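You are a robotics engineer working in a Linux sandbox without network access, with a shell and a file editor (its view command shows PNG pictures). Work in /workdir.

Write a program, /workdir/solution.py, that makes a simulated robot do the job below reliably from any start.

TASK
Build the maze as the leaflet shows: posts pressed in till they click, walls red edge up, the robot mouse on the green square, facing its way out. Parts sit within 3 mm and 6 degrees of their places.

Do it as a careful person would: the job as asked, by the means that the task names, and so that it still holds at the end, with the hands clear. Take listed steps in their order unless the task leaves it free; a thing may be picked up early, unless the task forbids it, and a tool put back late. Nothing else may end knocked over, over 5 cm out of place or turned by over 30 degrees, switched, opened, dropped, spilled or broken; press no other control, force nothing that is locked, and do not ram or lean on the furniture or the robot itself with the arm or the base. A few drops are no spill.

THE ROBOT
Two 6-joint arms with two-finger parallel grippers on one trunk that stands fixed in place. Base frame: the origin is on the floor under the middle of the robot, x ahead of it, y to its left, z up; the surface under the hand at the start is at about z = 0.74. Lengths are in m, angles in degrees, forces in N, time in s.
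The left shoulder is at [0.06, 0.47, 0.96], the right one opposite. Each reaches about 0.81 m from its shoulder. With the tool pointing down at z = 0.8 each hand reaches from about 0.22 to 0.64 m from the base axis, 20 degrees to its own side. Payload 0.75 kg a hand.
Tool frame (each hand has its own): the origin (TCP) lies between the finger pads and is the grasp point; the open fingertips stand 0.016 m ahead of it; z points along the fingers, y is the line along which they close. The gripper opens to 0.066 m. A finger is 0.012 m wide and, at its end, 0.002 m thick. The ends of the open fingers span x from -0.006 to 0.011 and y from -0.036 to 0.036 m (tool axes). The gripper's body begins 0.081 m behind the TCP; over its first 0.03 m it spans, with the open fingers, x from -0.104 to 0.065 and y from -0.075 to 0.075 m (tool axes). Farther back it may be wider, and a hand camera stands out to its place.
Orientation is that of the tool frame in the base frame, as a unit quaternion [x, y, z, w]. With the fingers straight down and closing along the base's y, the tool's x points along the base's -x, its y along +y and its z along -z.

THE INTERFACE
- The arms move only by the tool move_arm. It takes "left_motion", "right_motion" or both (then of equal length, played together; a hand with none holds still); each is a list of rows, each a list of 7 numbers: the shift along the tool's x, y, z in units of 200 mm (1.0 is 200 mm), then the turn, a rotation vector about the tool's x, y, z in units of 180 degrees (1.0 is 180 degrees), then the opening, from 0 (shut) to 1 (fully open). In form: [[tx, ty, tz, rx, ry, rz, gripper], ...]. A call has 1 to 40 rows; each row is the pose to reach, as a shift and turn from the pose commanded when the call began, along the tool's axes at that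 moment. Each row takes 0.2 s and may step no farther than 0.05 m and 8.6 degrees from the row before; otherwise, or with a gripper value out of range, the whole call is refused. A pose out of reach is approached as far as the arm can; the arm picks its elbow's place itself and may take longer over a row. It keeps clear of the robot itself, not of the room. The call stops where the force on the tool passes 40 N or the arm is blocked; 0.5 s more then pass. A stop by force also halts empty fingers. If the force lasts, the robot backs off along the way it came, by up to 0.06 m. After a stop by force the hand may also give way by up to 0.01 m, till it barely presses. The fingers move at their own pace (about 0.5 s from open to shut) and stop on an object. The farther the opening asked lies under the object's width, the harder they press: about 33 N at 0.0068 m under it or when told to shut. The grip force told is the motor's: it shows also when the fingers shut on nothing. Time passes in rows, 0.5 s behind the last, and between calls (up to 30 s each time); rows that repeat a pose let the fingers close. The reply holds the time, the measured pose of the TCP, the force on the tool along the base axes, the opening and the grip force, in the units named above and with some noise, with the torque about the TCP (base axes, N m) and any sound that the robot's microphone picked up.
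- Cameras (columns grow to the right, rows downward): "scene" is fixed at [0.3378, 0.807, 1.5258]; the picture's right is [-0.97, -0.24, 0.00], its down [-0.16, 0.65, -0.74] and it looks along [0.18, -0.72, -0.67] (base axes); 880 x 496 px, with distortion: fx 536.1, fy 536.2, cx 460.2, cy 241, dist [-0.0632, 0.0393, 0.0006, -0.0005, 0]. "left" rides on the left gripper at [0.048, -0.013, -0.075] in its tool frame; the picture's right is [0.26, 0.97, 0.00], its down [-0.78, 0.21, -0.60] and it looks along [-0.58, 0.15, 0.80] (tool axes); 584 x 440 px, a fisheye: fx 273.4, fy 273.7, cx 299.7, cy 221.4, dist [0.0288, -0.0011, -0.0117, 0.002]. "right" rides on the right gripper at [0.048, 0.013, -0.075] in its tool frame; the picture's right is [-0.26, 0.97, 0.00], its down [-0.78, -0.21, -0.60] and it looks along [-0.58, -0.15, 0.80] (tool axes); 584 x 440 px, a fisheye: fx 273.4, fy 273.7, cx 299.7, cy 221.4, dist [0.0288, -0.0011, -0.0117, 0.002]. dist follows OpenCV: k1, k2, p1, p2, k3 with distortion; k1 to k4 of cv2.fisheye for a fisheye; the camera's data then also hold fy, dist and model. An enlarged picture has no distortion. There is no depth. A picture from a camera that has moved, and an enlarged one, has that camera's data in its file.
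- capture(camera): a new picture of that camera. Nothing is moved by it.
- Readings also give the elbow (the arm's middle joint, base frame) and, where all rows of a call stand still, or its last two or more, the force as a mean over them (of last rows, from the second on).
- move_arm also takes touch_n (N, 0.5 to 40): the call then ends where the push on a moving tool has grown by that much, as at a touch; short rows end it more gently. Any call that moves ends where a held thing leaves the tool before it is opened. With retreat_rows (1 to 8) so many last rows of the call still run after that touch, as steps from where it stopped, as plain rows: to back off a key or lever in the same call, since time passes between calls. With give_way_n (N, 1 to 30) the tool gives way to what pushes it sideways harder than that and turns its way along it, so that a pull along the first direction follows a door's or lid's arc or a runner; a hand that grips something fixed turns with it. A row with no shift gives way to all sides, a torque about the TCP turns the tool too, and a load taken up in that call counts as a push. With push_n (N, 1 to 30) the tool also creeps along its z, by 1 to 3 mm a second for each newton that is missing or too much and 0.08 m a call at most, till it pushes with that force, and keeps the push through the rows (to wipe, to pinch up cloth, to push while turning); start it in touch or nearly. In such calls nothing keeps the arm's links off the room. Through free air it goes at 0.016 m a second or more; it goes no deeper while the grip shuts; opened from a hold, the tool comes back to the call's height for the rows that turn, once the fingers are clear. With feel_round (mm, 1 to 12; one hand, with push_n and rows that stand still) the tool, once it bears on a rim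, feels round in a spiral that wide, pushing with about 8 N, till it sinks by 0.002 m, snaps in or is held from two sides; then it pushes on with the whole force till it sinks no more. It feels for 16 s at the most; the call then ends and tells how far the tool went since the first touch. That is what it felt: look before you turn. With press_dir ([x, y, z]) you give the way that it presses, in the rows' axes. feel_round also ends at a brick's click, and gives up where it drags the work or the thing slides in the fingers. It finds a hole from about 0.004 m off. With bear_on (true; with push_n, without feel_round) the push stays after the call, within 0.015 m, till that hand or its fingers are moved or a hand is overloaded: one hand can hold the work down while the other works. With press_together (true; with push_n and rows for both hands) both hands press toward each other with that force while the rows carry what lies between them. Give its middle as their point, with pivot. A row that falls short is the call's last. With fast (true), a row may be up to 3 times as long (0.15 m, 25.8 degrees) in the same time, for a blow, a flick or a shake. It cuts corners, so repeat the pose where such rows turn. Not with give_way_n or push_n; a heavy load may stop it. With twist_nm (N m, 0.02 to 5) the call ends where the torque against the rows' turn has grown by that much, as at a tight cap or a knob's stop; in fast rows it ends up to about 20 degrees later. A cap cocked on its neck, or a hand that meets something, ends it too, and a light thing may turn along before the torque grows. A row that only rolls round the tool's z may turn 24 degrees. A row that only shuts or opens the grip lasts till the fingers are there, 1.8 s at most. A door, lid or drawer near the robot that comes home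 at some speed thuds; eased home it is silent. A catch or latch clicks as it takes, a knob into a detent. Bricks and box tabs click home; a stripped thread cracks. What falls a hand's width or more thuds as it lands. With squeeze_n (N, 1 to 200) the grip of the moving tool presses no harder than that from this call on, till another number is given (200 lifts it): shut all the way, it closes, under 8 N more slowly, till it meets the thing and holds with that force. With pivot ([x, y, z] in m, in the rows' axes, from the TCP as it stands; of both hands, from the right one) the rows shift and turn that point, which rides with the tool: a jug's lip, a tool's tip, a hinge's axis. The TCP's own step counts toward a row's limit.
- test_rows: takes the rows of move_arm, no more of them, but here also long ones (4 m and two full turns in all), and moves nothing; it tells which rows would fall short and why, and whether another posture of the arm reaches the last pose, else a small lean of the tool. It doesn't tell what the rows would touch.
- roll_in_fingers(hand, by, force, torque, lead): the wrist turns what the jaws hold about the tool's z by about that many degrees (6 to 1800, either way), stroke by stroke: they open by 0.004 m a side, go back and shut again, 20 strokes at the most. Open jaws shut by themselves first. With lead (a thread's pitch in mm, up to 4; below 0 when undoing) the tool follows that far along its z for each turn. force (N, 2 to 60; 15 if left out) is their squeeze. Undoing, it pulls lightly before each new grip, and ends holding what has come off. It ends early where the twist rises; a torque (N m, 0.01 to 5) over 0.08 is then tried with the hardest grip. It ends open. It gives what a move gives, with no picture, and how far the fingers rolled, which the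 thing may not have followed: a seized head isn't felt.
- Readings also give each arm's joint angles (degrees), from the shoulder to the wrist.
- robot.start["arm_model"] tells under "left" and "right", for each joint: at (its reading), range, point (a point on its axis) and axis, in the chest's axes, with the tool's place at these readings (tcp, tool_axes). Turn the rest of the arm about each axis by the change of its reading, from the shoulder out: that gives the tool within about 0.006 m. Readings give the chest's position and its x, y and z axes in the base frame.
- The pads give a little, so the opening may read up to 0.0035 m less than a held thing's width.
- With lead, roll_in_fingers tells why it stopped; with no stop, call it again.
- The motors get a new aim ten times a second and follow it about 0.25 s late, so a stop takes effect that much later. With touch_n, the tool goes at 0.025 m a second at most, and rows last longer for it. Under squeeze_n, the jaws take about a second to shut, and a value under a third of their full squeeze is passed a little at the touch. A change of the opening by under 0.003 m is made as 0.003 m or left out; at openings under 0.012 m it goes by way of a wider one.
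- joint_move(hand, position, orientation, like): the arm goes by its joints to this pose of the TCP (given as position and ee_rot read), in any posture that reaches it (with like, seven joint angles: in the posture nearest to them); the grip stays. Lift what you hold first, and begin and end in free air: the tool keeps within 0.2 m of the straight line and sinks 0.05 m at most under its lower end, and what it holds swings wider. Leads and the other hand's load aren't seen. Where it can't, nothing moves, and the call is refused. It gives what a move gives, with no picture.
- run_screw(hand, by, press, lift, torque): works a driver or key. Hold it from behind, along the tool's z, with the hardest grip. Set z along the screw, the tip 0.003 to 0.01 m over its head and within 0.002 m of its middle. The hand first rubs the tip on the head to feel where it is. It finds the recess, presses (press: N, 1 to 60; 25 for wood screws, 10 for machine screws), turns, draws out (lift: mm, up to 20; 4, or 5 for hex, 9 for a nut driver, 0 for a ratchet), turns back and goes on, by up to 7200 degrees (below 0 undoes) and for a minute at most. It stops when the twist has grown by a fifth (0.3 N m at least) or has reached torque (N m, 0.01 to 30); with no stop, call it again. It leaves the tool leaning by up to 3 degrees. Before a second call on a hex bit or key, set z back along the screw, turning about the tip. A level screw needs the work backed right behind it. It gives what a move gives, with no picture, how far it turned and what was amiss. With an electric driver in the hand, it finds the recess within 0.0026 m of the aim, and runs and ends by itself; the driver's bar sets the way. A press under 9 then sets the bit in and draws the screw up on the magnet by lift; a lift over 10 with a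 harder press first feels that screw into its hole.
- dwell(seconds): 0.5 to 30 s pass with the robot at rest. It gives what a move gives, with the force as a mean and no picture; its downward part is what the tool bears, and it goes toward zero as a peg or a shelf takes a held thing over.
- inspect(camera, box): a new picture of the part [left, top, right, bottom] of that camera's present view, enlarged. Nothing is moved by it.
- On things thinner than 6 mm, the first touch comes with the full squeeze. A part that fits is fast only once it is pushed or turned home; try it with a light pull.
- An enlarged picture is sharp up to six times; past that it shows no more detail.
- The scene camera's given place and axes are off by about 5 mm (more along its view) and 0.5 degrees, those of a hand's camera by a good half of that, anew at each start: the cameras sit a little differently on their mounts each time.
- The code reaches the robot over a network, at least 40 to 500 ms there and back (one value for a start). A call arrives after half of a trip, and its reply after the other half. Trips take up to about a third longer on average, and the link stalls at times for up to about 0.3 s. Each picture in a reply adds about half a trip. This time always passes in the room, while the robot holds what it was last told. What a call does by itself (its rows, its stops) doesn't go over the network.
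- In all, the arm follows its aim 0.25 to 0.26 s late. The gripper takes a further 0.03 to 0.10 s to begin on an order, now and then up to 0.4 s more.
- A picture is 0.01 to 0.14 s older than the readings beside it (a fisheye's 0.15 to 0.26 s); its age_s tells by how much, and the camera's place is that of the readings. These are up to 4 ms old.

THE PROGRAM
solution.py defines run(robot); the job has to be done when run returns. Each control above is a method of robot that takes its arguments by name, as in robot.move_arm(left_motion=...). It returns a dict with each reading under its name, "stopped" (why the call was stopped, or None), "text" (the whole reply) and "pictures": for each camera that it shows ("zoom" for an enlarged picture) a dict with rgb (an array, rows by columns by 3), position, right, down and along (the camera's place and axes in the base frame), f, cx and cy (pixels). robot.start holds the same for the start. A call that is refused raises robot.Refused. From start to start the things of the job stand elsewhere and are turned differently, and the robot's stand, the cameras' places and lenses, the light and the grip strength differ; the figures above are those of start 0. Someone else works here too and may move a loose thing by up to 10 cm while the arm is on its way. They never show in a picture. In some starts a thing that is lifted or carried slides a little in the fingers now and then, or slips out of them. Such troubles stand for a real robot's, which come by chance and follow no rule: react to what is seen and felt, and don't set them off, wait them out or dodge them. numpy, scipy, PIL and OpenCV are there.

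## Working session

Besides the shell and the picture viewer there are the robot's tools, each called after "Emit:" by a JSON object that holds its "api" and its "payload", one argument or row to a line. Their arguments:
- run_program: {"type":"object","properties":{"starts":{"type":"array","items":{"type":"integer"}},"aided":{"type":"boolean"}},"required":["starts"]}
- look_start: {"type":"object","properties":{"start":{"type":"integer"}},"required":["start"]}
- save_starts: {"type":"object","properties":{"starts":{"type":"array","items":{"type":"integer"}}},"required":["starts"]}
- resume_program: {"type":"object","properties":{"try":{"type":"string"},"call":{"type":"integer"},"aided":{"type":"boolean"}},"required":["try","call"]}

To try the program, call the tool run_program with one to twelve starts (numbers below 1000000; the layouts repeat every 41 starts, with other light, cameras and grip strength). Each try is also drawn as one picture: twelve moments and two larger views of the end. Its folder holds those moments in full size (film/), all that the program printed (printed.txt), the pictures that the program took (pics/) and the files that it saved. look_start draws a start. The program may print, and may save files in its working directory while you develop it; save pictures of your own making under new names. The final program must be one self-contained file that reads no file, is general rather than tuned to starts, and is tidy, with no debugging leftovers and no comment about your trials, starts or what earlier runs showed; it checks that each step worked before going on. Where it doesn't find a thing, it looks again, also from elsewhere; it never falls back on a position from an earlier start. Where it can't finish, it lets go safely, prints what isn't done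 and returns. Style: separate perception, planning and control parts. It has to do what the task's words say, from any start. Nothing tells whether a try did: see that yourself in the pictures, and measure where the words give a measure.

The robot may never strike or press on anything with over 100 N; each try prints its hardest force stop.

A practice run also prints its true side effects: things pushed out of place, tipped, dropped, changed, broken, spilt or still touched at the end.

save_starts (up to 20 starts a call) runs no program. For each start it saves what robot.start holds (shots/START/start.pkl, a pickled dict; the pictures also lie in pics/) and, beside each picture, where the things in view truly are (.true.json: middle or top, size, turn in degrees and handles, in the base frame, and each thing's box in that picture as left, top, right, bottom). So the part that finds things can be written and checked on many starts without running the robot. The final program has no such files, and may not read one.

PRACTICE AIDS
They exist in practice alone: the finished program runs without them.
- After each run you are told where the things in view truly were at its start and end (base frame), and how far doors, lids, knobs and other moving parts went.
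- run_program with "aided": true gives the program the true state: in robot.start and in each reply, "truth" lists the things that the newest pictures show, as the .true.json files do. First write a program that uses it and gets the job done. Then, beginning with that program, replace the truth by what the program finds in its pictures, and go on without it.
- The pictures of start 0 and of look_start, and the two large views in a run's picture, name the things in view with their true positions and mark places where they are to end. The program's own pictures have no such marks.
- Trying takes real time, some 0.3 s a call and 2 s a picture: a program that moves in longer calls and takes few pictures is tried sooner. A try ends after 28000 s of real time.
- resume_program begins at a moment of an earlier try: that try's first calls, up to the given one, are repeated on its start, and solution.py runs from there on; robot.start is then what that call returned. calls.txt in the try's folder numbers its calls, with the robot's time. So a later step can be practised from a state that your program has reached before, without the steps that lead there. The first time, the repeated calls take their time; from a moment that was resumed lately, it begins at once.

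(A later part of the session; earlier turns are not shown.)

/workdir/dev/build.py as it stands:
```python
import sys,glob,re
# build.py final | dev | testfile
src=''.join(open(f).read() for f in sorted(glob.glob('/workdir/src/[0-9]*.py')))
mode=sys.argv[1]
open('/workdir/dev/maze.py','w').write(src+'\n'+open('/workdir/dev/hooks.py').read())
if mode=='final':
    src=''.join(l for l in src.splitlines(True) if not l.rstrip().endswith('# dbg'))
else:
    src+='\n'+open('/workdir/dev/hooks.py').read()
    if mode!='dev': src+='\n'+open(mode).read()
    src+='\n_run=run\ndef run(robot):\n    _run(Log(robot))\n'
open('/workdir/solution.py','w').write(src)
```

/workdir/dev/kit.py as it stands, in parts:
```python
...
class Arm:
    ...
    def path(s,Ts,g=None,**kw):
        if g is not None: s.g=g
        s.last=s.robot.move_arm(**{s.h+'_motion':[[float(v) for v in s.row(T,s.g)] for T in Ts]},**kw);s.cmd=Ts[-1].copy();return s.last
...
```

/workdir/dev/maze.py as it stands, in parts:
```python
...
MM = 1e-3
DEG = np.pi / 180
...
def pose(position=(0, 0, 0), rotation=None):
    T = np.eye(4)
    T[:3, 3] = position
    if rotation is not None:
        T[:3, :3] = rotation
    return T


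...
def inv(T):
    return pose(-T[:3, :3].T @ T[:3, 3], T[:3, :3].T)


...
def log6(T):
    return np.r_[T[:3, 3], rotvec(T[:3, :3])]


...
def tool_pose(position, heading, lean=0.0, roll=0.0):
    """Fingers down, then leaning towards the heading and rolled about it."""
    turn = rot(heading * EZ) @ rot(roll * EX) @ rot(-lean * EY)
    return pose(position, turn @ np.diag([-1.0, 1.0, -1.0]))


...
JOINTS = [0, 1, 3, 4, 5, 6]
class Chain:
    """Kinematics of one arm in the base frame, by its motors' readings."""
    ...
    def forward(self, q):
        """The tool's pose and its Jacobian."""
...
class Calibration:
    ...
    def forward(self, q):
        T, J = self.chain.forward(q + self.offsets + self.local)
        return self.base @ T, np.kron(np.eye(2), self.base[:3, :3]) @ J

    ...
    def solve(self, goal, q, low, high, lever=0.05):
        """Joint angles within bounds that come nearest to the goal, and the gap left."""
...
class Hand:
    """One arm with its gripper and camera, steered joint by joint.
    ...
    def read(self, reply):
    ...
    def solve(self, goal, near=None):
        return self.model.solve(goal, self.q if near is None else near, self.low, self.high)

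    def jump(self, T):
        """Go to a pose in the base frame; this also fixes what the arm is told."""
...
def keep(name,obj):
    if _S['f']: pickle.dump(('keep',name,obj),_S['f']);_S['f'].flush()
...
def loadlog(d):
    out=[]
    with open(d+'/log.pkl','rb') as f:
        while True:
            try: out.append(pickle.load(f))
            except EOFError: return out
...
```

```bash
cd /workdir && cat > dev/a2.py <<'E'
import sys;sys.path.insert(0,'/workdir/dev')
from maze import *
L=loadlog('runs/010_start0')
rec=[x[2] for x in L if x[0]=='keep'][0]
mv=[x[2] for x in L if x[0]=='move_arm']
st=L[0][2];ch=Chain(st['arm_model']['left'],pose(st['chest position']))
q0=rec[3][3];print(q0/DEG)
J=ch.forward(q0)[1];print(np.linalg.solve(J,[0,0,-5e-3,0,0,0])/DEG)
for r,m in zip(rec,mv):
    tag,t,aim,q,qr,T,f,dt=r
    J=ch.forward(q)[1];tau=J.T@np.r_[m['left_force'],m['left_wrist_torque']]
    if tag in('j4','rest','p0.3','j2'): print(tag,'aim',((aim-q0)/DEG)[[1,2,4]],'q',((q-q0)/DEG)[[1,2,4]],'lead',((aim-q)/DEG)[[1,2,4]],'tau',tau[[1,2,4]])
E
python3 dev/a2.py
```

```text
[37.62 41.01 61.54  1.66 49.52 -3.09]
[ 0.    0.26  0.5   0.02 -0.76 -0.03]
rest aim [-0.64 -0.93 -0.42] q [-0.06  0.13 -0.03] lead [-0.58 -1.06 -0.39] tau [1.63 4.12 2.83]
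rest aim [-0.64 -0.93 -0.42] q [-0.03  0.06  0.01] lead [-0.61 -1.   -0.42] tau [1.06 3.49 2.53]
rest aim [-0.64 -0.93 -0.42] q [-0.01  0.02  0.  ] lead [-0.63 -0.95 -0.42] tau [1.07 3.53 2.56]
rest aim [-0.64 -0.93 -0.42] q [0. 0. 0.] lead [-0.64 -0.93 -0.42] tau [1.1  3.53 2.53]
j4 aim [-0.64 -0.93 -0.32] q [ 0.33 -0.51  0.01] lead [-0.97 -0.42 -0.32] tau [-1.16 -0.97 -0.32]
j4 aim [-0.64 -0.93 -0.22] q [ 0.31 -0.48 -0.08] lead [-0.95 -0.45 -0.14] tau [-1.64 -1.82 -0.85]
j4 aim [-0.64 -0.93 -0.12] q [ 0.31 -0.44 -0.11] lead [-0.95 -0.49 -0.01] tau [-1.6  -2.22 -1.17]
j4 aim [-0.64 -0.93 -0.02] q [ 0.31 -0.42 -0.12] lead [-0.95 -0.51  0.1 ] tau [-0.94 -1.18 -0.61]
j4 aim [-0.64 -0.93  0.08] q [ 0.3  -0.38 -0.1 ] lead [-0.94 -0.55  0.19] tau [-0.25 -0.58 -0.43]
j4 aim [-0.64 -0.93  0.18] q [ 0.35 -0.47  0.58] lead [-0.99 -0.46 -0.4 ] tau [0.61 2.34 1.62]
j4 aim [-0.64 -0.93  0.28] q [ 0.34 -0.47  0.59] lead [-0.98 -0.46 -0.31] tau [0.16 0.99 0.74]
j4 aim [-0.64 -0.93  0.38] q [ 0.34 -0.45  0.55] lead [-0.98 -0.48 -0.17] tau [-0.54 -0.93 -0.49]
j4 aim [-0.64 -0.93  0.48] q [ 0.32 -0.4   0.51] lead [-0.96 -0.53 -0.03] tau [-0.28 -0.53 -0.25]
j4 aim [-0.64 -0.93  0.58] q [ 0.33 -0.4   0.51] lead [-0.96 -0.53  0.08] tau [-0.44 -0.81 -0.41]
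j4 aim [-0.64 -0.93  0.48] q [ 0.33 -0.4   0.5 ] lead [-0.97 -0.54 -0.02] tau [-0.33 -0.47 -0.2 ]
j4 aim [-0.64 -0.93  0.38] q [ 0.33 -0.38  0.5 ] lead [-0.96 -0.55 -0.12] tau [-0.33 -0.37 -0.13]
j4 aim [-0.64 -0.93  0.28] q [ 0.33 -0.4   0.5 ] lead [-0.97 -0.54 -0.22] tau [0.1  1.02 0.73]
j4 aim [-0.64 -0.93  0.18] q [ 0.33 -0.4   0.5 ] lead [-0.97 -0.54 -0.32] tau [0.66 1.25 0.71]
j4 aim [-0.64 -0.93  0.08] q [ 0.34 -0.41  0.5 ] lead [-0.98 -0.52 -0.41] tau [0.2  0.98 0.67]
j4 aim [-0.64 -0.93 -0.02] q [ 0.37 -0.47  0.57] lead [-1.01 -0.46 -0.58] tau [0.07 0.85 0.62]
j4 aim [-0.64 -0.93 -0.12] q [ 0.36 -0.46  0.17] lead [-1.   -0.47 -0.29] tau [-0.44 -0.44 -0.13]
j4 aim [-0.64 -0.93 -0.22] q [ 0.37 -0.44  0.13] lead [-1.01 -0.49 -0.35] tau [0.03 0.3  0.28]
j4 aim [-0.64 -0.93 -0.32] q [ 0.38 -0.48  0.16] lead [-1.02 -0.46 -0.48] tau [0.05 0.92 0.73]
j4 aim [-0.64 -0.93 -0.42] q [ 0.38 -0.48  0.17] lead [-1.02 -0.46 -0.59] tau [1.14 2.71 1.75]
j4 aim [-0.64 -0.93 -0.52] q [ 0.41 -0.67  0.41] lead [-1.05 -0.27 -0.93] tau [1.11 3.92 2.73]
j4 aim [-0.64 -0.93 -0.62] q [ 0.38 -0.61 -0.64] lead [-1.02 -0.32  0.03] tau [-1.69 -2.51 -1.36]
j4 aim [-0.64 -0.93 -0.72] q [ 0.38 -0.6  -0.65] lead [-1.02 -0.34 -0.07] tau [-1.48 -2.44 -1.39]
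j4 aim [-0.64 -0.93 -0.82] q [ 0.4  -0.59 -0.66] lead [-1.04 -0.34 -0.16] tau [-1.57 -2.2  -1.15]
j4 aim [-0.64 -0.93 -0.92] q [ 0.37 -0.53 -0.69] lead [-1.01 -0.41 -0.23] tau [-1.81 -2.23 -1.11]
j4 aim [-0.64 -0.93 -1.02] q [ 0.4  -0.54 -0.67] lead [-1.04 -0.4  -0.35] tau [-0.04  0.6   0.45]
j4 aim [-0.64 -0.93 -1.12] q [ 0.43 -0.62 -0.53] lead [-1.07 -0.31 -0.58] tau [0.45 1.42 0.93]
j4 aim [-0.64 -0.93 -1.22] q [ 0.43 -0.62 -0.53] lead [-1.07 -0.31 -0.68] tau [1.27 2.14 1.24]
j4 aim [-0.64 -0.93 -1.32] q [ 0.45 -0.63 -1.01] lead [-1.09 -0.3  -0.3 ] tau [-0.26  0.08  0.19]
j4 aim [-0.64 -0.93 -1.42] q [ 0.44 -0.62 -1.03] lead [-1.08 -0.31 -0.39] tau [-0.43 -0.06  0.12]
j4 aim [-0.64 -0.93 -1.32] q [ 0.45 -0.62 -1.04] lead [-1.09 -0.32 -0.28] tau [-0.    0.18  0.15]
j4 aim [-0.64 -0.93 -1.22] q [ 0.43 -0.55 -1.11] lead [-1.06 -0.38 -0.11] tau [-1.26 -1.96 -1.07]
j4 aim [-0.64 -0.93 -1.12] q [ 0.39 -0.21 -1.37] lead [-1.03 -0.73  0.26] tau [-1.06 -2.35 -1.44]
j4 aim [-0.64 -0.93 -1.02] q [ 0.36 -0.14 -1.41] lead [-1.   -0.79  0.39] tau [-1.93 -3.14 -1.8 ]
j4 aim [-0.64 -0.93 -0.92] q [ 0.42 -0.18 -0.55] lead [-1.06 -0.75 -0.37] tau [1.68 3.44 2.12]
j4 aim [-0.64 -0.93 -0.82] q [ 0.42 -0.2  -0.5 ] lead [-1.06 -0.74 -0.31] tau [1.54 3.22 2.01]
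j4 aim [-0.64 -0.93 -0.72] q [ 0.42 -0.21 -0.5 ] lead [-1.06 -0.72 -0.22] tau [-0.3   0.66  0.7 ]
j4 aim [-0.64 -0.93 -0.62] q [ 0.43 -0.22 -0.5 ] lead [-1.07 -0.71 -0.11] tau [0.23 0.6  0.47]
j4 aim [-0.64 -0.93 -0.52] q [ 0.42 -0.21 -0.56] lead [-1.06 -0.72  0.04] tau [-0.48 -0.55 -0.22]
j4 aim [-0.64 -0.93 -0.42] q [ 0.42 -0.22 -0.42] lead [-1.06 -0.72  0.  ] tau [0.69 1.19 0.67]
j4 aim [-0.64 -0.93 -0.32] q [ 0.45 -0.29  0.  ] lead [-1.09 -0.64 -0.32] tau [1.24 3.04 1.98]
j4 aim [-0.64 -0.93 -0.22] q [ 0.42 -0.24 -0.06] lead [-1.06 -0.69 -0.15] tau [-0.33 -0.18  0.03]
j2 aim [-0.24 -0.73 -0.22] q [-0.02 -0.12 -0.02] lead [-0.22 -0.61 -0.2 ] tau [-1.46 -0.89 -0.15]
j2 aim [-0.24 -0.53 -0.22] q [ 0.11 -0.12  0.25] lead [-0.35 -0.41 -0.47] tau [-0.45  0.76  0.71]
j2 aim [-0.24 -0.33 -0.22] q [ 0.09  0.11 -0.06] lead [-0.33 -0.44 -0.15] tau [-1.97 -1.97 -0.83]
j2 aim [-0.24 -0.13 -0.22] q [0.28 0.04 0.23] lead [-0.52 -0.17 -0.45] tau [-0.74  0.32  0.47]
j2 aim [-0.24  0.07 -0.22] q [ 0.27  0.55 -0.09] lead [-0.51 -0.49 -0.13] tau [-1.9  -2.22 -1.07]
j2 aim [-0.24  0.27 -0.22] q [0.27 0.64 0.13] lead [-0.51 -0.37 -0.35] tau [-1.24 -0.66 -0.15]
j2 aim [-0.24  0.47 -0.22] q [0.27 0.67 0.16] lead [-0.51 -0.2  -0.38] tau [-1.41 -1.81 -0.97]
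j2 aim [-0.24  0.67 -0.22] q [ 0.28  1.2  -0.16] lead [-0.52 -0.54 -0.06] tau [-1.37 -1.84 -0.92]
j2 aim [-0.24  0.87 -0.22] q [0.3  1.19 0.37] lead [-0.54 -0.33 -0.58] tau [0.03 1.42 1.07]
j2 aim [-0.24  1.07 -0.22] q [0.27 1.28 0.21] lead [-0.51 -0.21 -0.43] tau [-1.51 -1.99 -0.99]
j2 aim [-0.24  0.87 -0.22] q [0.3  1.5  0.31] lead [-0.53 -0.63 -0.53] tau [0.17 2.51 1.89]
j2 aim [-0.24  0.67 -0.22] q [0.32 1.35 0.57] lead [-0.56 -0.68 -0.79] tau [0.9  3.19 2.28]
j2 aim [-0.24  0.47 -0.22] q [0.3  1.31 0.33] lead [-0.54 -0.85 -0.54] tau [1.22 3.59 2.38]
j2 aim [-0.24  0.27 -0.22] q [0.42 0.68 0.8 ] lead [-0.66 -0.41 -1.01] tau [1.52 4.07 2.71]
j2 aim [-0.24  0.07 -0.22] q [ 0.43  0.76 -0.18] lead [-0.66 -0.7  -0.04] tau [-1.09 -2.2  -1.31]
j2 aim [-0.24 -0.13 -0.22] q [ 0.42  0.78 -0.18] lead [-0.66 -0.92 -0.03] tau [-0.14 -0.27 -0.22]
j2 aim [-0.24 -0.33 -0.22] q [0.46 0.72 0.27] lead [-0.7  -1.05 -0.48] tau [1.21 3.19 2.09]
j2 aim [-0.24 -0.53 -0.22] q [0.44 0.74 0.07] lead [-0.68 -1.28 -0.28] tau [0.59 1.74 1.26]
j2 aim [-0.24 -0.73 -0.22] q [0.5  0.38 0.18] lead [-0.74 -1.11 -0.39] tau [1.02 3.04 2.05]
j2 aim [-0.24 -0.93 -0.22] q [0.5  0.16 0.26] lead [-0.74 -1.09 -0.48] tau [1.74 3.33 2.17]
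j2 aim [-0.24 -1.13 -0.22] q [ 0.53 -0.37  0.37] lead [-0.77 -0.76 -0.59] tau [1.36 3.19 2.05]
j2 aim [-0.24 -1.33 -0.22] q [ 0.53 -0.69  0.62] lead [-0.77 -0.65 -0.84] tau [1.47 3.59 2.36]
j2 aim [-0.24 -1.53 -0.22] q [ 0.55 -0.69  0.15] lead [-0.79 -0.84 -0.36] tau [-0.74 -0.13  0.22]
j2 aim [-0.24 -1.73 -0.22] q [ 0.57 -0.73  0.2 ] lead [-0.81 -1.   -0.42] tau [1.48 3.   1.87]
j2 aim [-0.24 -1.93 -0.22] q [ 0.52 -0.93  0.12] lead [-0.76 -1.   -0.34] tau [0.43 0.86 0.63]
j2 aim [-0.24 -2.13 -0.22] q [ 0.57 -1.13  0.21] lead [-0.81 -1.   -0.42] tau [2.16 3.98 2.43]
j2 aim [-0.24 -2.33 -0.22] q [ 0.56 -1.29  0.05] lead [-0.8  -1.04 -0.27] tau [0.38 0.97 0.73]
j2 aim [-0.24 -2.53 -0.22] q [ 0.58 -1.55  0.22] lead [-0.82 -0.98 -0.44] tau [1.67 3.39 2.12]
j2 aim [-0.24 -2.73 -0.22] q [ 0.59 -1.88  0.14] lead [-0.83 -0.86 -0.36] tau [0.3  0.72 0.55]
j2 aim [-0.24 -2.93 -0.22] q [ 0.6  -1.98  0.23] lead [-0.84 -0.95 -0.45] tau [1.93 3.63 2.25]
j2 aim [-0.24 -2.73 -0.22] q [ 0.6  -2.    0.23] lead [-0.84 -0.74 -0.45] tau [0.33 1.19 0.95]
j2 aim [-0.24 -2.53 -0.22] q [ 0.57 -1.95  0.06] lead [-0.81 -0.58 -0.28] tau [-0.1   0.47  0.36]
j2 aim [-0.24 -2.33 -0.22] q [ 0.56 -1.86 -0.01] lead [-0.8  -0.47 -0.2 ] tau [-1.79 -2.39 -1.34]
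j2 aim [-0.24 -2.13 -0.22] q [ 0.56 -1.82 -0.03] lead [-0.8  -0.32 -0.19] tau [-1.54 -2.25 -1.32]
j2 aim [-0.24 -1.93 -0.22] q [ 0.59 -1.87  0.19] lead [-0.83 -0.07 -0.41] tau [-0.52 -0.08  0.08]
j2 aim [-0.24 -1.73 -0.22] q [ 0.57 -1.39 -0.05] lead [-0.81 -0.34 -0.16] tau [-1.45 -2.1  -1.14]
j2 aim [-0.24 -1.53 -0.22] q [ 0.54 -0.83 -0.34] lead [-0.78 -0.7   0.12] tau [-0.41 -1.46 -1.07]
j2 aim [-0.24 -1.33 -0.22] q [ 0.59 -0.92  0.24] lead [-0.83 -0.41 -0.45] tau [0.18 1.45 1.05]
j2 aim [-0.24 -1.13 -0.22] q [ 0.56 -0.81 -0.03] lead [-0.8  -0.32 -0.19] tau [-1.21 -1.58 -0.81]
j2 aim [-0.24 -0.93 -0.22] q [ 0.53 -0.8   0.3 ] lead [-0.77 -0.13 -0.51] tau [-0.92 -0.82 -0.33]
j2 aim [-0.24 -0.73 -0.22] q [ 0.55 -0.53  0.03] lead [-0.79 -0.2  -0.25] tau [-1.6  -2.35 -1.29]
j2 aim [-0.24 -0.53 -0.22] q [ 0.55  0.33 -0.39] lead [-0.79 -0.87  0.17] tau [ 0.11 -0.28 -0.33]
p0.3 aim [-2.05 -2.17  3.23] q [-0.93 -1.64  3.44] lead [-1.11 -0.53 -0.21] tau [-1.23 -2.56 -1.63]
p0.3 aim [-1.93 -1.41  2.36] q [-0.97 -0.84  2.55] lead [-0.96 -0.58 -0.19] tau [-0.73 -2.49 -1.72]
p0.3 aim [-1.82 -0.65  1.49] q [-1.01 -0.5   1.9 ] lead [-0.81 -0.15 -0.42] tau [-1.02 -1.5  -0.77]
p0.3 aim [-1.71  0.11  0.61] q [-1.03  0.78  0.79] lead [-0.68 -0.67 -0.17] tau [-0.36 -0.16  0.03]
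p0.3 aim [-1.6   0.87 -0.26] q [-1.05  1.14  0.09] lead [-0.55 -0.27 -0.35] tau [-1.68 -1.81 -0.79]
p0.3 aim [-1.49  1.63 -1.13] q [-1.02  1.89 -0.82] lead [-0.47 -0.27 -0.31] tau [-1.98 -1.39 -0.35]
```

```bash
cd /workdir && cat > dev/e2.py <<'E'
def run(robot):
    h=Hand(robot,'left')
    T0=tool_pose((0.56,0.08,0.92),-40*DEG,30*DEG)
    h.jump(T0)
    rec=[]
    def note(tag,r):
        h.read(r);rec.append((tag,r['clock'],h.q.copy(),h.told.copy(),np.array(r.get('left_mean force',r['left_force'])),np.array(r['left_wrist_torque'])))
    def go(tag,rows,**kw):
        note(tag,robot.move_arm(left_motion=[list(np.array(x)/np.repeat([0.2,np.pi],3))+[1.0] for x in rows],**kw))
    for k in range(3): go('rest',[np.zeros(6)])
    for st in(0.001,0.02,0.1,0.3,1.0):
        for k in range(10): go(f'y{st}',[np.r_[0,(-1)**k*st*MM,0,0,0,0]])
    for st in(0.01,0.1,1.0):
        for k in range(8): go(f'rz{st}',[np.r_[0,0,0,0,0,(-1)**k*st*DEG]])
    for k in range(8): go('y1+rest',[np.r_[0,(-1)**k*MM,0,0,0,0]]*4)
    for k in range(8): go('y1ease',[np.r_[0,(-1)**k*MM*s,0,0,0,0] for s in(0.8,0.95,0.99,1)])
    for k in range(8): go('y1touch',[np.r_[0,(-1)**k*MM,0,0,0,0]],touch_n=30)
    for k in range(8): go('y1fast',[np.r_[0,(-1)**k*MM,0,0,0,0]],fast=True)
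    for k in range(10):
        T=T0@pose((0,(k%2)*MM,0))
        note('joint',robot.joint_move(hand='left',position=T[:3,3].tolist(),orientation=Rotation.from_matrix(T[:3,:3]).as_quat().tolist()))
    keep('rec',rec)
E
python3 dev/build.py dev/e2.py
cat > dev/a2.py <<'E'
import sys;sys.path.insert(0,'/workdir/dev')
from maze import *
L=loadlog(sys.argv[1])
rec=[x[2] for x in L if x[0]=='keep'][0]
q0=rec[2][2];T0=rec[2][3]
for tag,t,q,T,f,m in rec: print(tag,t,(q-q0)/DEG,(T[:3,3]-T0[:3,3])/MM,f,m)
E
```

```text
(no output)
```

Emit:
{"api": "run_program", "payload": {
  "starts": [0],
  "aided": true
}}

```text
start 0: the program ran to its end; ended at 103 s after 120 calls; force stops 0; side effects: none; picture: runs/011_start0/film.png
truly, at the start (base frame, m): maze wall middle [0.344, -0.26, 0.76], turned -89.0 degrees; maze wall middle [0.395, -0.229, 0.76], turned -70.0 degrees; maze wall middle [0.472, -0.284, 0.76], turned -82.0 degrees; maze wall middle [0.537, -0.32, 0.76], turned -111.0 degrees; maze wall middle [0.61, -0.316, 0.76], turned -99.0 degrees; maze wall middle [0.704, -0.334, 0.76], turned -105.0 degrees; goal beacon middle [0.645, 0.265, 0.77], turned 90.0 degrees; robot mouse middle [0.603, 0.413, 0.756], turned -50.0 degrees; maze post middle [0.455, 0.325, 0.768], turned -90.0 degrees; maze post middle [0.505, 0.325, 0.768], turned -90.0 degrees; maze post middle [0.555, 0.325, 0.768], turned -90.0 degrees; maze post middle [0.455, 0.275, 0.768], turned -90.0 degrees; maze post middle [0.505, 0.275, 0.768], turned -90.0 degrees; maze post middle [0.555, 0.275, 0.768], turned -90.0 degrees
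truly, at the end (base frame, m): maze wall middle [0.344, -0.26, 0.76], turned -89.0 degrees; maze wall middle [0.395, -0.229, 0.76], turned -70.0 degrees; maze wall middle [0.472, -0.284, 0.76], turned -82.0 degrees; maze wall middle [0.537, -0.32, 0.76], turned -111.0 degrees; maze wall middle [0.61, -0.316, 0.76], turned -99.0 degrees; maze wall middle [0.704, -0.334, 0.76], turned -105.0 degrees; goal beacon middle [0.645, 0.265, 0.77], turned 90.0 degrees; robot mouse middle [0.603, 0.413, 0.756], turned -50.0 degrees; maze post middle [0.455, 0.325, 0.768], turned -90.0 degrees; maze post middle [0.505, 0.325, 0.768], turned -90.0 degrees; maze post middle [0.555, 0.325, 0.768], turned -90.0 degrees; maze post middle [0.455, 0.275, 0.768], turned -90.0 degrees; maze post middle [0.505, 0.275, 0.768], turned -90.0 degrees; maze post middle [0.555, 0.275, 0.768], turned -90.0 degrees; leaflet middle [0.85, 0.022, 0.873], turned -93.0 degrees
```

```bash
cd /workdir && python3 dev/a2.py runs/011_start0
```

```text
rest 2.4 [ 0.   -0.03  0.08  0.   -0.03  0.  ] [-0.2  0.1 -0.2] [-11.84   8.35  -0.29] [0.07 0.02 0.09]
rest 3.2 [ 0.01 -0.    0.02 -0.   -0.    0.  ] [-0.1  0.  -0.1] [-11.43   8.06  -0.45] [0.06 0.   0.1 ]
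rest 4.0 [0. 0. 0. 0. 0. 0.] [0. 0. 0.] [-10.71   8.02  -0.68] [0.05 0.03 0.05]
y0.001 4.7 [ 0.01 -0.01  0.01 -0.02 -0.06  0.01] [ 0.1 -0.1  0.1] [-10.78   7.93  -0.44] [0.07 0.07 0.1 ]
y0.001 5.5 [ 0.    0.01 -0.04 -0.02 -0.03  0.01] [ 0.2 -0.1  0.2] [-10.33   7.54  -0.22] [ 0.   -0.01  0.04]
y0.001 6.3 [ 0.    0.03 -0.07 -0.02 -0.03  0.01] [ 0.3 -0.2  0.2] [-9.63  6.81 -0.35] [0.03 0.04 0.07]
y0.001 7.0 [ 0.    0.06 -0.11 -0.02 -0.03  0.01] [ 0.4 -0.3  0.1] [-9.73  6.67 -0.09] [0.08 0.   0.06]
y0.001 7.8 [ 0.01  0.08 -0.14 -0.02 -0.04  0.01] [ 0.5 -0.4  0.1] [-9.    6.46  0.01] [ 0.06 -0.02  0.03]
y0.001 8.6 [ 0.    0.08 -0.16 -0.02 -0.04  0.01] [ 0.6 -0.4  0.2] [-9.02  6.48 -0.29] [0.07 0.06 0.01]
y0.001 9.3 [-0.    0.08 -0.14  0.03 -0.11  0.04] [ 0.6 -0.5  0.2] [-8.47  5.63  0.07] [ 0.01 -0.01  0.05]
y0.001 10.1 [-0.01  0.09 -0.15  0.03 -0.12  0.03] [ 0.7 -0.5  0.2] [-8.03  5.73 -0.15] [0.06 0.01 0.04]
y0.001 10.9 [-0.02  0.09 -0.17  0.03 -0.11  0.03] [ 0.8 -0.5  0.3] [-8.01  5.28 -0.04] [0.04 0.06 0.04]
y0.001 11.7 [-0.01  0.1  -0.19  0.03 -0.11  0.03] [ 0.8 -0.6  0.3] [-7.19  5.54  0.1 ] [0.05 0.05 0.04]
y0.02 12.4 [-0.01  0.11 -0.2   0.03 -0.12  0.03] [ 0.9 -0.6  0.3] [-7.27  5.47  0.1 ] [0.05 0.   0.06]
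y0.02 13.2 [-0.01  0.11 -0.27  0.03 -0.07  0.03] [ 1.  -0.7  0.7] [-6.99  4.89 -0.07] [0.04 0.02 0.06]
y0.02 14.0 [-0.01  0.12 -0.29  0.03 -0.07  0.04] [ 1.  -0.8  0.7] [-6.71  4.44  0.04] [0.06 0.01 0.06]
y0.02 14.7 [-0.01  0.13 -0.3   0.03 -0.07  0.03] [ 1.1 -0.8  0.7] [-6.47  4.79  0.51] [ 0.03 -0.01  0.03]
y0.02 15.5 [-0.01  0.13 -0.32  0.03 -0.05  0.03] [ 1.1 -0.8  0.8] [-6.12  4.25  0.2 ] [ 0.02 -0.02  0.04]
y0.02 16.3 [-0.02  0.14 -0.34  0.03 -0.06  0.03] [ 1.2 -0.8  0.8] [-6.09  4.42  0.03] [0.04 0.   0.03]
y0.02 17.0 [-0.01  0.16 -0.34  0.03 -0.07  0.03] [ 1.2 -0.9  0.7] [-5.81  4.4   0.26] [0.03 0.04 0.04]
y0.02 17.8 [-0.01  0.17 -0.36  0.03 -0.07  0.03] [ 1.3 -0.9  0.7] [-5.4   4.11  0.11] [0.03 0.   0.07]
y0.02 18.6 [-0.02  0.18 -0.39  0.03 -0.04  0.03] [ 1.3 -0.9  0.7] [-5.35  4.05  0.34] [0.03 0.   0.02]
y0.02 19.4 [-0.01  0.17 -0.36  0.   -0.09 -0.03] [ 1.3 -0.9  0.7] [-5.29  3.54  0.4 ] [0.05 0.02 0.08]
y0.1 20.1 [-0.01  0.18 -0.37  0.   -0.1  -0.04] [ 1.4 -0.9  0.7] [-5.1  3.1  0.2] [0.04 0.01 0.05]
y0.1 20.9 [-0.01  0.18 -0.37  0.   -0.1  -0.04] [ 1.4 -0.9  0.7] [-5.8  3.3  0.7] [0.01 0.01 0.03]
y0.1 21.7 [-0.01  0.18 -0.37  0.   -0.1  -0.04] [ 1.4 -0.9  0.7] [-5.2  2.7  0. ] [ 0.   -0.01  0.04]
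y0.1 22.4 [-0.01  0.2  -0.4   0.   -0.1  -0.03] [ 1.5 -1.   0.7] [-4.8  2.5 -0.5] [ 0.01 -0.04  0.1 ]
y0.1 23.2 [-0.01  0.21 -0.4   0.   -0.11 -0.03] [ 1.5 -1.   0.6] [-4.4  3.9  0.3] [0.02 0.01 0.05]
y0.1 24.0 [-0.01  0.21 -0.4   0.   -0.11 -0.03] [ 1.5 -1.   0.6] [-4.4  3.   0.7] [0.04 0.02 0.05]
y0.1 24.7 [-0.02  0.21 -0.4   0.03 -0.11 -0.08] [ 1.5 -1.   0.6] [-4.4  2.5  0.5] [0.01 0.03 0.08]
y0.1 25.5 [-0.04  0.25 -0.43  0.03 -0.14 -0.09] [ 1.8 -0.9  0.3] [-4.   3.2 -0.1] [0.03 0.   0.07]
y0.1 26.3 [-0.04  0.26 -0.42  0.03 -0.14 -0.09] [ 1.8 -0.9  0.2] [-2.9  1.7  1.2] [0.09 0.1  0.04]
y0.1 27.0 [-0.04  0.27 -0.44  0.03 -0.13 -0.09] [ 1.8 -0.9  0.2] [-1.9  1.8  0.7] [0.11 0.1  0.02]
y0.3 27.8 [-0.04  0.28 -0.44  0.03 -0.14 -0.09] [ 1.8 -0.9  0.1] [-2.   1.6  1.5] [0.12 0.1  0.07]
y0.3 28.6 [-0.04  0.28 -0.44  0.03 -0.14 -0.09] [ 1.8 -0.9  0.1] [-2.9  1.2  0.6] [0.07 0.09 0.03]
y0.3 29.3 [-0.04  0.29 -0.43  0.03 -0.15 -0.09] [ 1.8 -0.9  0. ] [-1.5  1.2  0.7] [0.08 0.09 0.02]
y0.3 30.1 [-0.05  0.3  -0.45  0.04 -0.16 -0.1 ] [ 1.9 -0.9 -0.1] [-3.   2.5  0.2] [-0.01  0.02  0.06]
y0.3 30.9 [-0.06  0.3  -0.44  0.07 -0.16 -0.13] [ 1.9 -0.9 -0.1] [-4.1  1.9  0.8] [-0.03  0.01  0.07]
y0.3 31.6 [-0.06  0.3  -0.44  0.07 -0.16 -0.13] [ 1.9 -0.9 -0.1] [-3.4  1.5  0.8] [ 0.   -0.01  0.03]
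y0.3 32.4 [-0.06  0.3  -0.44  0.07 -0.16 -0.13] [ 1.9 -0.9 -0.1] [-2.1  1.4 -0.1] [0.   0.01 0.07]
y0.3 33.2 [-0.06  0.33 -0.47  0.07 -0.13 -0.13] [ 1.9 -0.9 -0.2] [-3.4  1.8  0.3] [-0.01  0.    0.03]
y0.3 33.9 [-0.06  0.33 -0.47  0.07 -0.13 -0.13] [ 1.9 -0.9 -0.2] [-2.8  2.4  0.1] [0.04 0.   0.04]
y0.3 34.7 [-0.06  0.33 -0.47  0.07 -0.13 -0.13] [ 1.9 -0.9 -0.2] [-2.7  1.3  0.8] [-0.01 -0.02  0.01]
y1.0 35.5 [-0.05  0.33 -0.45  0.07 -0.14 -0.12] [ 1.8 -0.9 -0.4] [-3.1  1.7  0.2] [ 0.01 -0.01  0.03]
y1.0 36.2 [-0.05  0.31 -0.4   0.07 -0.17 -0.12] [ 1.7 -0.9 -0.4] [-1.3  0.4 -0.1] [0.07 0.04 0.  ]
y1.0 37.0 [-0.05  0.34 -0.45  0.07 -0.15 -0.12] [ 1.8 -0.9 -0.5] [-2.2  2.   1.3] [-0.01 -0.01  0.05]
y1.0 37.8 [-0.05  0.32 -0.4   0.07 -0.18 -0.12] [ 1.7 -0.9 -0.5] [ 2.2 -2.   1.8] [0.11 0.15 0.  ]
y1.0 38.5 [-0.05  0.35 -0.47  0.09 -0.09 -0.13] [ 1.7 -0.9 -0.6] [-3.1  0.6  0.8] [0.03 0.04 0.06]
y1.0 39.3 [-0.06  0.37 -0.48  0.09 -0.09 -0.13] [ 1.8 -0.9 -0.6] [-3.2  2.   0.2] [0.04 0.05 0.04]
y1.0 40.1 [-0.06  0.38 -0.5   0.09 -0.09 -0.13] [ 1.8 -0.9 -0.7] [-2.4  1.8  0.7] [0.06 0.03 0.01]
y1.0 40.9 [-0.06  0.38 -0.5   0.09 -0.09 -0.13] [ 1.8 -0.9 -0.7] [-2.8  1.2  0.7] [0.03 0.06 0.05]
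y1.0 41.6 [-0.06  0.38 -0.5   0.09 -0.09 -0.13] [ 1.8 -0.9 -0.7] [-4.   2.  -0.7] [-0.08 -0.09  0.03]
y1.0 42.4 [-0.06  0.38 -0.5   0.09 -0.09 -0.13] [ 1.8 -0.9 -0.7] [-3.4  3.1 -0.8] [-0.04 -0.07  0.05]
rz0.01 43.1 [-0.06  0.39 -0.51  0.1  -0.09 -0.13] [ 1.9 -0.9 -0.7] [-3.5  2.3 -0.9] [-0.08 -0.1   0.07]
rz0.01 43.9 [-0.06  0.39 -0.49  0.09 -0.1  -0.13] [ 1.8 -0.9 -0.8] [ 1.  -0.8  0.8] [0.05 0.02 0.05]
rz0.01 44.7 [-0.06  0.4  -0.51  0.1  -0.1  -0.13] [ 1.9 -0.9 -0.8] [-3.2  2.5 -0.6] [-0.06 -0.08  0.02]
rz0.01 45.5 [-0.06  0.39 -0.49  0.09 -0.1  -0.13] [ 1.8 -0.9 -0.8] [0.4 0.  0.6] [0.01 0.   0.05]
rz0.01 46.2 [-0.06  0.4  -0.51  0.1  -0.1  -0.13] [ 1.9 -0.9 -0.8] [-3.2  2.4  0.7] [-0.05 -0.05  0.03]
rz0.01 47.0 [-0.06  0.4  -0.51  0.1  -0.1  -0.13] [ 1.9 -0.9 -0.8] [-3.7  1.7 -1.1] [-0.05 -0.06  0.06]
rz0.01 47.8 [-0.06  0.4  -0.51  0.1  -0.1  -0.13] [ 1.9 -0.9 -0.8] [-3.3  2.5 -0.4] [-0.03 -0.06  0.04]
rz0.01 48.5 [-0.06  0.41 -0.51  0.1  -0.11 -0.13] [ 1.9 -0.9 -0.9] [ 1.  -1.1  0.1] [ 0.02  0.03 -0.01]
rz0.1 49.3 [-0.06  0.41 -0.51  0.1  -0.11 -0.13] [ 1.9 -0.9 -0.9] [-0.1  0.2 -0.1] [ 0.03  0.05 -0.02]
rz0.1 50.1 [-0.05  0.4  -0.51  0.09 -0.1  -0.13] [ 1.8 -1.  -0.8] [ 1.3 -0.3  0.3] [-0.01  0.    0.  ]
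rz0.1 50.8 [-0.05  0.4  -0.51  0.09 -0.1  -0.13] [ 1.8 -1.  -0.8] [ 1.  -1.   1.1] [0.02 0.05 0.03]
rz0.1 51.6 [-0.05  0.41 -0.5   0.09 -0.1  -0.13] [ 1.8 -1.  -0.9] [-2.7  2.5  0.3] [0.   0.   0.06]
rz0.1 52.4 [-0.05  0.41 -0.5   0.09 -0.1  -0.13] [ 1.8 -1.  -0.9] [-2.2  1.3  0.4] [-0.03  0.    0.02]
rz0.1 53.1 [-0.06  0.42 -0.52  0.1  -0.11 -0.13] [ 1.9 -1.  -0.9] [-2.3  2.2  0. ] [-0.05 -0.02  0.01]
rz0.1 53.9 [-0.06  0.42 -0.52  0.1  -0.11 -0.13] [ 1.9 -1.  -0.9] [-1.2  1.6  0.7] [ 0.01 -0.02  0.04]
rz0.1 54.7 [-0.06  0.42 -0.52  0.1  -0.11 -0.13] [ 1.9 -1.  -0.9] [-2.5  1.7 -0.7] [-0.03 -0.01  0.02]
rz1.0 55.4 [-0.06  0.42 -0.52  0.03 -0.13 -1.09] [ 2.1 -0.8 -0.9] [-3.3  2.7  0. ] [ 0.05 -0.05  0.09]
rz1.0 56.2 [-0.04  0.43 -0.53 -0.09  0.03 -0.17] [ 1.8 -0.5 -1.2] [-2.3  1.8 -0.2] [-0.05 -0.09 -0.06]
rz1.0 57.0 [-0.06  0.44 -0.56 -0.36  0.09 -0.24] [ 2.3  0.2 -1.2] [-3.6  3.7 -0.3] [-0.09  0.05  0.09]
rz1.0 57.7 [-0.05  0.46 -0.6  -0.36  0.12 -0.23] [ 2.3  0.1 -1.2] [-6.8  4.8 -0.2] [ 0.06 -0.02 -0.03]
rz1.0 58.5 [-0.07  0.41 -0.5   0.01  0.02 -0.71] [ 1.7 -0.4 -1.2] [-4.4  2.7  0.4] [-0.05  0.06  0.06]
rz1.0 59.3 [-0.06  0.44 -0.55 -0.4   0.11 -0.25] [ 2.3  0.4 -1.3] [0.1 1.5 1. ] [ 0.07  0.1  -0.05]
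rz1.0 60.0 [-0.03  0.47 -0.63 -0.09  0.15 -0.72] [ 1.7 -0.6 -1.2] [-0.8  0.4  0.7] [0.09 0.11 0.03]
rz1.0 60.8 [-0.04  0.49 -0.64 -0.08  0.12 -0.35] [ 1.9 -0.6 -1.2] [-5.1  4.7  0.3] [-0.02  0.03 -0.07]
y1+rest 62.2 [-0.04  0.47 -0.6  -0.1   0.05 -0.27] [ 1.9 -0.6 -1.2] [-4.44  3.47  0.12] [ 0.02  0.   -0.01]
y1+rest 63.5 [-0.05  0.47 -0.59 -0.1   0.01 -0.28] [ 2.  -0.6 -1.2] [-0.45  0.79  0.83] [ 0.09  0.11 -0.03]
y1+rest 64.9 [-0.05  0.47 -0.58 -0.1   0.01 -0.28] [ 2.  -0.6 -1.3] [-0.49  0.47  0.92] [ 0.04  0.13 -0.05]
y1+rest 66.3 [-0.05  0.48 -0.58 -0.1  -0.   -0.28] [ 2.  -0.6 -1.4] [-0.13  0.33  0.81] [ 0.1   0.09 -0.02]
y1+rest 67.7 [-0.05  0.48 -0.58 -0.1  -0.   -0.28] [ 2.  -0.6 -1.4] [-0.39  0.4   0.52] [ 0.07  0.12 -0.06]
y1+rest 69.0 [-0.05  0.49 -0.58 -0.1  -0.01 -0.28] [ 2.  -0.6 -1.5] [-0.57  0.66  0.65] [0.04 0.09 0.  ]
y1+rest 70.4 [-0.05  0.5  -0.59 -0.1  -0.01 -0.28] [ 2.1 -0.6 -1.5] [-3.95  2.88 -0.07] [ 0.03 -0.03  0.  ]
y1+rest 71.8 [-0.05  0.5  -0.59 -0.1  -0.01 -0.28] [ 2.1 -0.6 -1.5] [-1.65  1.43  0.18] [-0.05 -0.01  0.02]
y1ease 73.1 [-0.05  0.5  -0.59 -0.1  -0.01 -0.28] [ 2.1 -0.6 -1.5] [-2.1  1.8 -0.4] [-0.03  0.   -0.04]
y1ease 74.5 [-0.07  0.54 -0.61 -0.1  -0.09 -0.32] [ 2.5 -0.6 -1.7] [ 3.5 -2.4  1.8] [ 0.06  0.13 -0.04]
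y1ease 75.9 [-0.07  0.55 -0.62 -0.09 -0.08 -0.29] [ 2.5 -0.6 -1.8] [-3.1  2.   0.5] [-0.02 -0.03 -0.02]
y1ease 77.2 [-0.07  0.55 -0.6  -0.1  -0.09 -0.29] [ 2.4 -0.6 -1.9] [ 1.4 -1.1  0.4] [-0.04 -0.02 -0.06]
y1ease 78.6 [-0.07  0.54 -0.57 -0.09 -0.09 -0.29] [ 2.3 -0.5 -2. ] [ 2.  -2.6  2.5] [0.06 0.   0.01]
y1ease 80.0 [-0.08  0.53 -0.52 -0.09 -0.12 -0.3 ] [ 2.3 -0.4 -2.1] [ 2.7 -1.4  0.4] [ 0.02  0.09 -0.08]
y1ease 81.3 [-0.07  0.55 -0.57 -0.09 -0.1  -0.29] [ 2.3 -0.5 -2.1] [-1.4  1.3 -0.1] [-0.02 -0.07  0.  ]
y1ease 82.7 [-0.08  0.54 -0.52 -0.09 -0.13 -0.3 ] [ 2.3 -0.4 -2.2] [ 1.2 -1.   0.2] [ 0.05  0.04 -0.11]
y1touch 83.5 [-0.06  0.48 -0.45 -0.09 -0.11 -0.29] [ 1.9 -0.3 -2.1] [ 1.7 -1.1 -0.3] [ 0.06  0.07 -0.07]
y1touch 84.2 [-0.06  0.48 -0.45 -0.09 -0.11 -0.29] [ 1.9 -0.3 -2.1] [ 2.5 -1.1  1.5] [ 0.05  0.06 -0.05]
y1touch 85.0 [-0.05  0.48 -0.45 -0.12 -0.11 -0.25] [ 1.9 -0.3 -2.1] [-1.4  1.4  0.5] [ 0.04 -0.04 -0.03]
y1touch 85.8 [-0.06  0.49 -0.44 -0.09 -0.12 -0.29] [ 1.9 -0.3 -2.2] [ 3.4 -1.3  1.3] [ 0.05  0.12 -0.07]
y1touch 86.6 [-0.05  0.49 -0.44 -0.15 -0.11 -0.22] [ 1.9 -0.3 -2.2] [-1.1  1.2  0. ] [-0.01  0.02 -0.02]
y1touch 87.3 [-0.05  0.51 -0.51 -0.13 -0.01 -0.23] [ 1.9 -0.3 -2.2] [-6.2  4.4  0.2] [-0.03 -0.06 -0.02]
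y1touch 88.1 [-0.05  0.51 -0.51 -0.13 -0.01 -0.23] [ 1.9 -0.3 -2.2] [-1.2  1.6  0.2] [ 0.05  0.02 -0.01]
y1touch 88.9 [-0.06  0.49 -0.47 -0.07 -0.05 -0.29] [ 1.8 -0.3 -2.2] [ 3.6 -2.7  1.4] [ 0.04  0.12 -0.08]
y1fast 89.6 [-0.05  0.51 -0.48 -0.13 -0.06 -0.23] [ 1.9 -0.3 -2.3] [-0.3  0.3  0.5] [ 0.    0.03 -0.05]
y1fast 90.4 [-0.05  0.51 -0.48 -0.13 -0.06 -0.23] [ 1.9 -0.3 -2.3] [0.  0.  0.2] [ 0.09  0.02 -0.02]
y1fast 91.2 [-0.05  0.51 -0.48 -0.13 -0.06 -0.23] [ 1.9 -0.3 -2.3] [-0.6  0.1  0.5] [ 0.01  0.04 -0.03]
y1fast 91.9 [-0.05  0.51 -0.48 -0.13 -0.06 -0.23] [ 1.9 -0.3 -2.3] [-0.7  0.7  0.3] [ 0.02 -0.01  0.  ]
y1fast 92.7 [-0.05  0.51 -0.48 -0.13 -0.06 -0.23] [ 1.9 -0.3 -2.3] [ 0.3 -0.2  0.9] [0.08 0.03 0.  ]
y1fast 93.5 [-0.05  0.51 -0.48 -0.13 -0.06 -0.23] [ 1.9 -0.3 -2.3] [-0.8  0.7  0.1] [0.01 0.   0.  ]
y1fast 94.2 [-0.05  0.51 -0.48 -0.13 -0.06 -0.23] [ 1.9 -0.3 -2.3] [-0.1 -0.3  0. ] [ 0.03 -0.03 -0.03]
y1fast 95.0 [-0.05  0.51 -0.48 -0.13 -0.06 -0.23] [ 1.9 -0.3 -2.3] [-0.3  0.1 -0.3] [0.04 0.02 0.02]
joint 95.8 [-0.05  0.52 -0.48 -0.13 -0.07 -0.23] [ 1.9 -0.3 -2.4] [-0.6  1.4 -0.8] [ 0.01  0.   -0.03]
joint 96.5 [-0.05  0.52 -0.48 -0.13 -0.07 -0.23] [ 1.9 -0.3 -2.4] [-0.3 -1.   0.5] [ 0.    0.02 -0.03]
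joint 97.3 [-0.05  0.52 -0.48 -0.13 -0.07 -0.23] [ 1.9 -0.3 -2.4] [-0.9  0.3  0.4] [ 0.03  0.01 -0.02]
joint 98.1 [-0.05  0.52 -0.48 -0.13 -0.07 -0.23] [ 1.9 -0.3 -2.4] [-0.5  1.  -0.3] [ 0.04  0.04 -0.04]
joint 98.8 [-0.05  0.52 -0.48 -0.13 -0.07 -0.23] [ 1.9 -0.3 -2.4] [-0.2  0.7  0. ] [ 0.04  0.05 -0.02]
joint 99.6 [-0.05  0.52 -0.48 -0.13 -0.07 -0.23] [ 1.9 -0.3 -2.4] [-0.8  1.4 -0.2] [ 0.04  0.02 -0.03]
joint 100.4 [-0.05  0.52 -0.48 -0.13 -0.07 -0.23] [ 1.9 -0.3 -2.4] [-1.1 -0.1  0.9] [0.   0.04 0.02]
joint 101.2 [-0.05  0.52 -0.48 -0.13 -0.07 -0.23] [ 1.9 -0.3 -2.4] [-0.4 -0.3 -0.4] [0.01 0.03 0.  ]
joint 101.9 [-0.05  0.53 -0.47 -0.13 -0.07 -0.23] [ 1.9 -0.3 -2.5] [-0.5  0.9  0.2] [ 0.    0.03 -0.04]
joint 102.7 [-0.05  0.54 -0.49 -0.13 -0.06 -0.23] [ 1.9 -0.3 -2.5] [-0.4  0.1  0.1] [0.02 0.01 0.01]
```

```bash
cd /workdir && cat > dev/e2.py <<'E'
def run(robot):
    h=Hand(robot,'left')
    T0=tool_pose((0.56,0.08,0.92),-40*DEG,30*DEG)
    h.jump(T0)
    rec=[]
    def go(tag,aim,n=1,rest=0):
        a0=h.aim.copy();t=time.time()
        rows=[]
        for k in range(n):
            T=h.chain.forward(a0+(aim-a0)*(k+1)/n)[0]
            rows.append(np.r_[log6(inv(h.command)@T)/np.repeat([0.2,np.pi],3),1.0].tolist())
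        r=h.robot.move_arm(left_motion=rows+rows[-1:]*rest,fast=True);h.read(r);h.command,h.aim=T,aim.copy()
        rec.append((tag,r['clock'],h.aim.copy(),h.q.copy(),np.array(r['left_joint angles'])[JOINTS],h.told.copy(),h.force,time.time()-t))
    for k in range(2): go('rest',h.aim)
    for j,st in((0,0.1),(3,0.2),(4,0.15),(5,0.2),(1,0.3),(2,0.3)):
        for s,n in((1,6),(-1,12),(1,6)):
            for k in range(n): go(f'j{j}',h.aim+np.eye(6)[j]*s*st*DEG)
    for pace in(1,2.5,5):
        J=h.chain.forward(h.aim)[1];d=np.linalg.solve(J,[0,0,1e-3,0,0,0])
        go('up',h.aim+d*55,3)
        J=h.chain.forward(h.aim)[1];d=np.linalg.solve(J,[0,0,1e-3,0,0,0])
        go('band',h.aim-d*25,3)
        for k in range(6): go(f'p{pace}',h.aim-d*5,int(round(5/pace)))
    keep('rec',rec)
E
python3 dev/build.py dev/e2.py
cat > dev/a2.py <<'E'
import sys;sys.path.insert(0,'/workdir/dev')
from maze import *
rec=[x[2] for x in loadlog(sys.argv[1]) if x[0]=='keep'][0]
q0=rec[1][3]
for j in (0,3,4,5,1,2):
    R=[r for r in rec if r[0]==f'j{j}']
    print('J',j,'aim',np.array([(r[2][j]-q0[j])/DEG for r in R]).round(2).tolist())
    print('    q  ',np.array([(r[3][j]-q0[j])/DEG for r in R]).round(2).tolist())
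    print('    lead  ',np.array([(r[2][j]-r[3][j])/DEG for r in R]).round(2).tolist())
    print('  others range',np.ptp([r[3] for r in R],axis=0)/DEG)
for tag,t,aim,q,qr,T,f,dt in rec:
    if not tag.startswith('j'): print(tag,t,(aim-q)/DEG,(T[:3,3]-rec[1][5][:3,3])/MM,f,round(dt,2))
E
```

```text
(no output)
```

Emit:
{"api": "run_program", "payload": {
  "starts": [0],
  "aided": true
}}

```text
start 0: the program ran to its end; ended at 143 s after 171 calls; force stops 0; side effects: none; picture: runs/012_start0/film.png
truly, at the start (base frame, m): maze wall middle [0.344, -0.26, 0.76], turned -89.0 degrees; maze wall middle [0.395, -0.229, 0.76], turned -70.0 degrees; maze wall middle [0.472, -0.284, 0.76], turned -82.0 degrees; maze wall middle [0.537, -0.32, 0.76], turned -111.0 degrees; maze wall middle [0.61, -0.316, 0.76], turned -99.0 degrees; maze wall middle [0.704, -0.334, 0.76], turned -105.0 degrees; goal beacon middle [0.645, 0.265, 0.77], turned 90.0 degrees; robot mouse middle [0.603, 0.413, 0.756], turned -50.0 degrees; maze post middle [0.455, 0.325, 0.768], turned -90.0 degrees; maze post middle [0.505, 0.325, 0.768], turned -90.0 degrees; maze post middle [0.555, 0.325, 0.768], turned -90.0 degrees; maze post middle [0.455, 0.275, 0.768], turned -90.0 degrees; maze post middle [0.505, 0.275, 0.768], turned -90.0 degrees; maze post middle [0.555, 0.275, 0.768], turned -90.0 degrees
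truly, at the end (base frame, m): maze wall middle [0.344, -0.26, 0.76], turned -89.0 degrees; maze wall middle [0.395, -0.229, 0.76], turned -70.0 degrees; maze wall middle [0.472, -0.284, 0.76], turned -82.0 degrees; maze wall middle [0.537, -0.32, 0.76], turned -111.0 degrees; maze wall middle [0.61, -0.316, 0.76], turned -99.0 degrees; maze wall middle [0.704, -0.334, 0.76], turned -105.0 degrees; goal beacon middle [0.645, 0.265, 0.77], turned 90.0 degrees; robot mouse middle [0.603, 0.413, 0.756], turned -50.0 degrees; maze post middle [0.455, 0.325, 0.768], turned -90.0 degrees; maze post middle [0.505, 0.325, 0.768], turned -90.0 degrees; maze post middle [0.555, 0.325, 0.768], turned -90.0 degrees; maze post middle [0.455, 0.275, 0.768], turned -90.0 degrees; maze post middle [0.505, 0.275, 0.768], turned -90.0 degrees; maze post middle [0.555, 0.275, 0.768], turned -90.0 degrees; leaflet middle [0.85, 0.022, 0.873], turned -93.0 degrees
```

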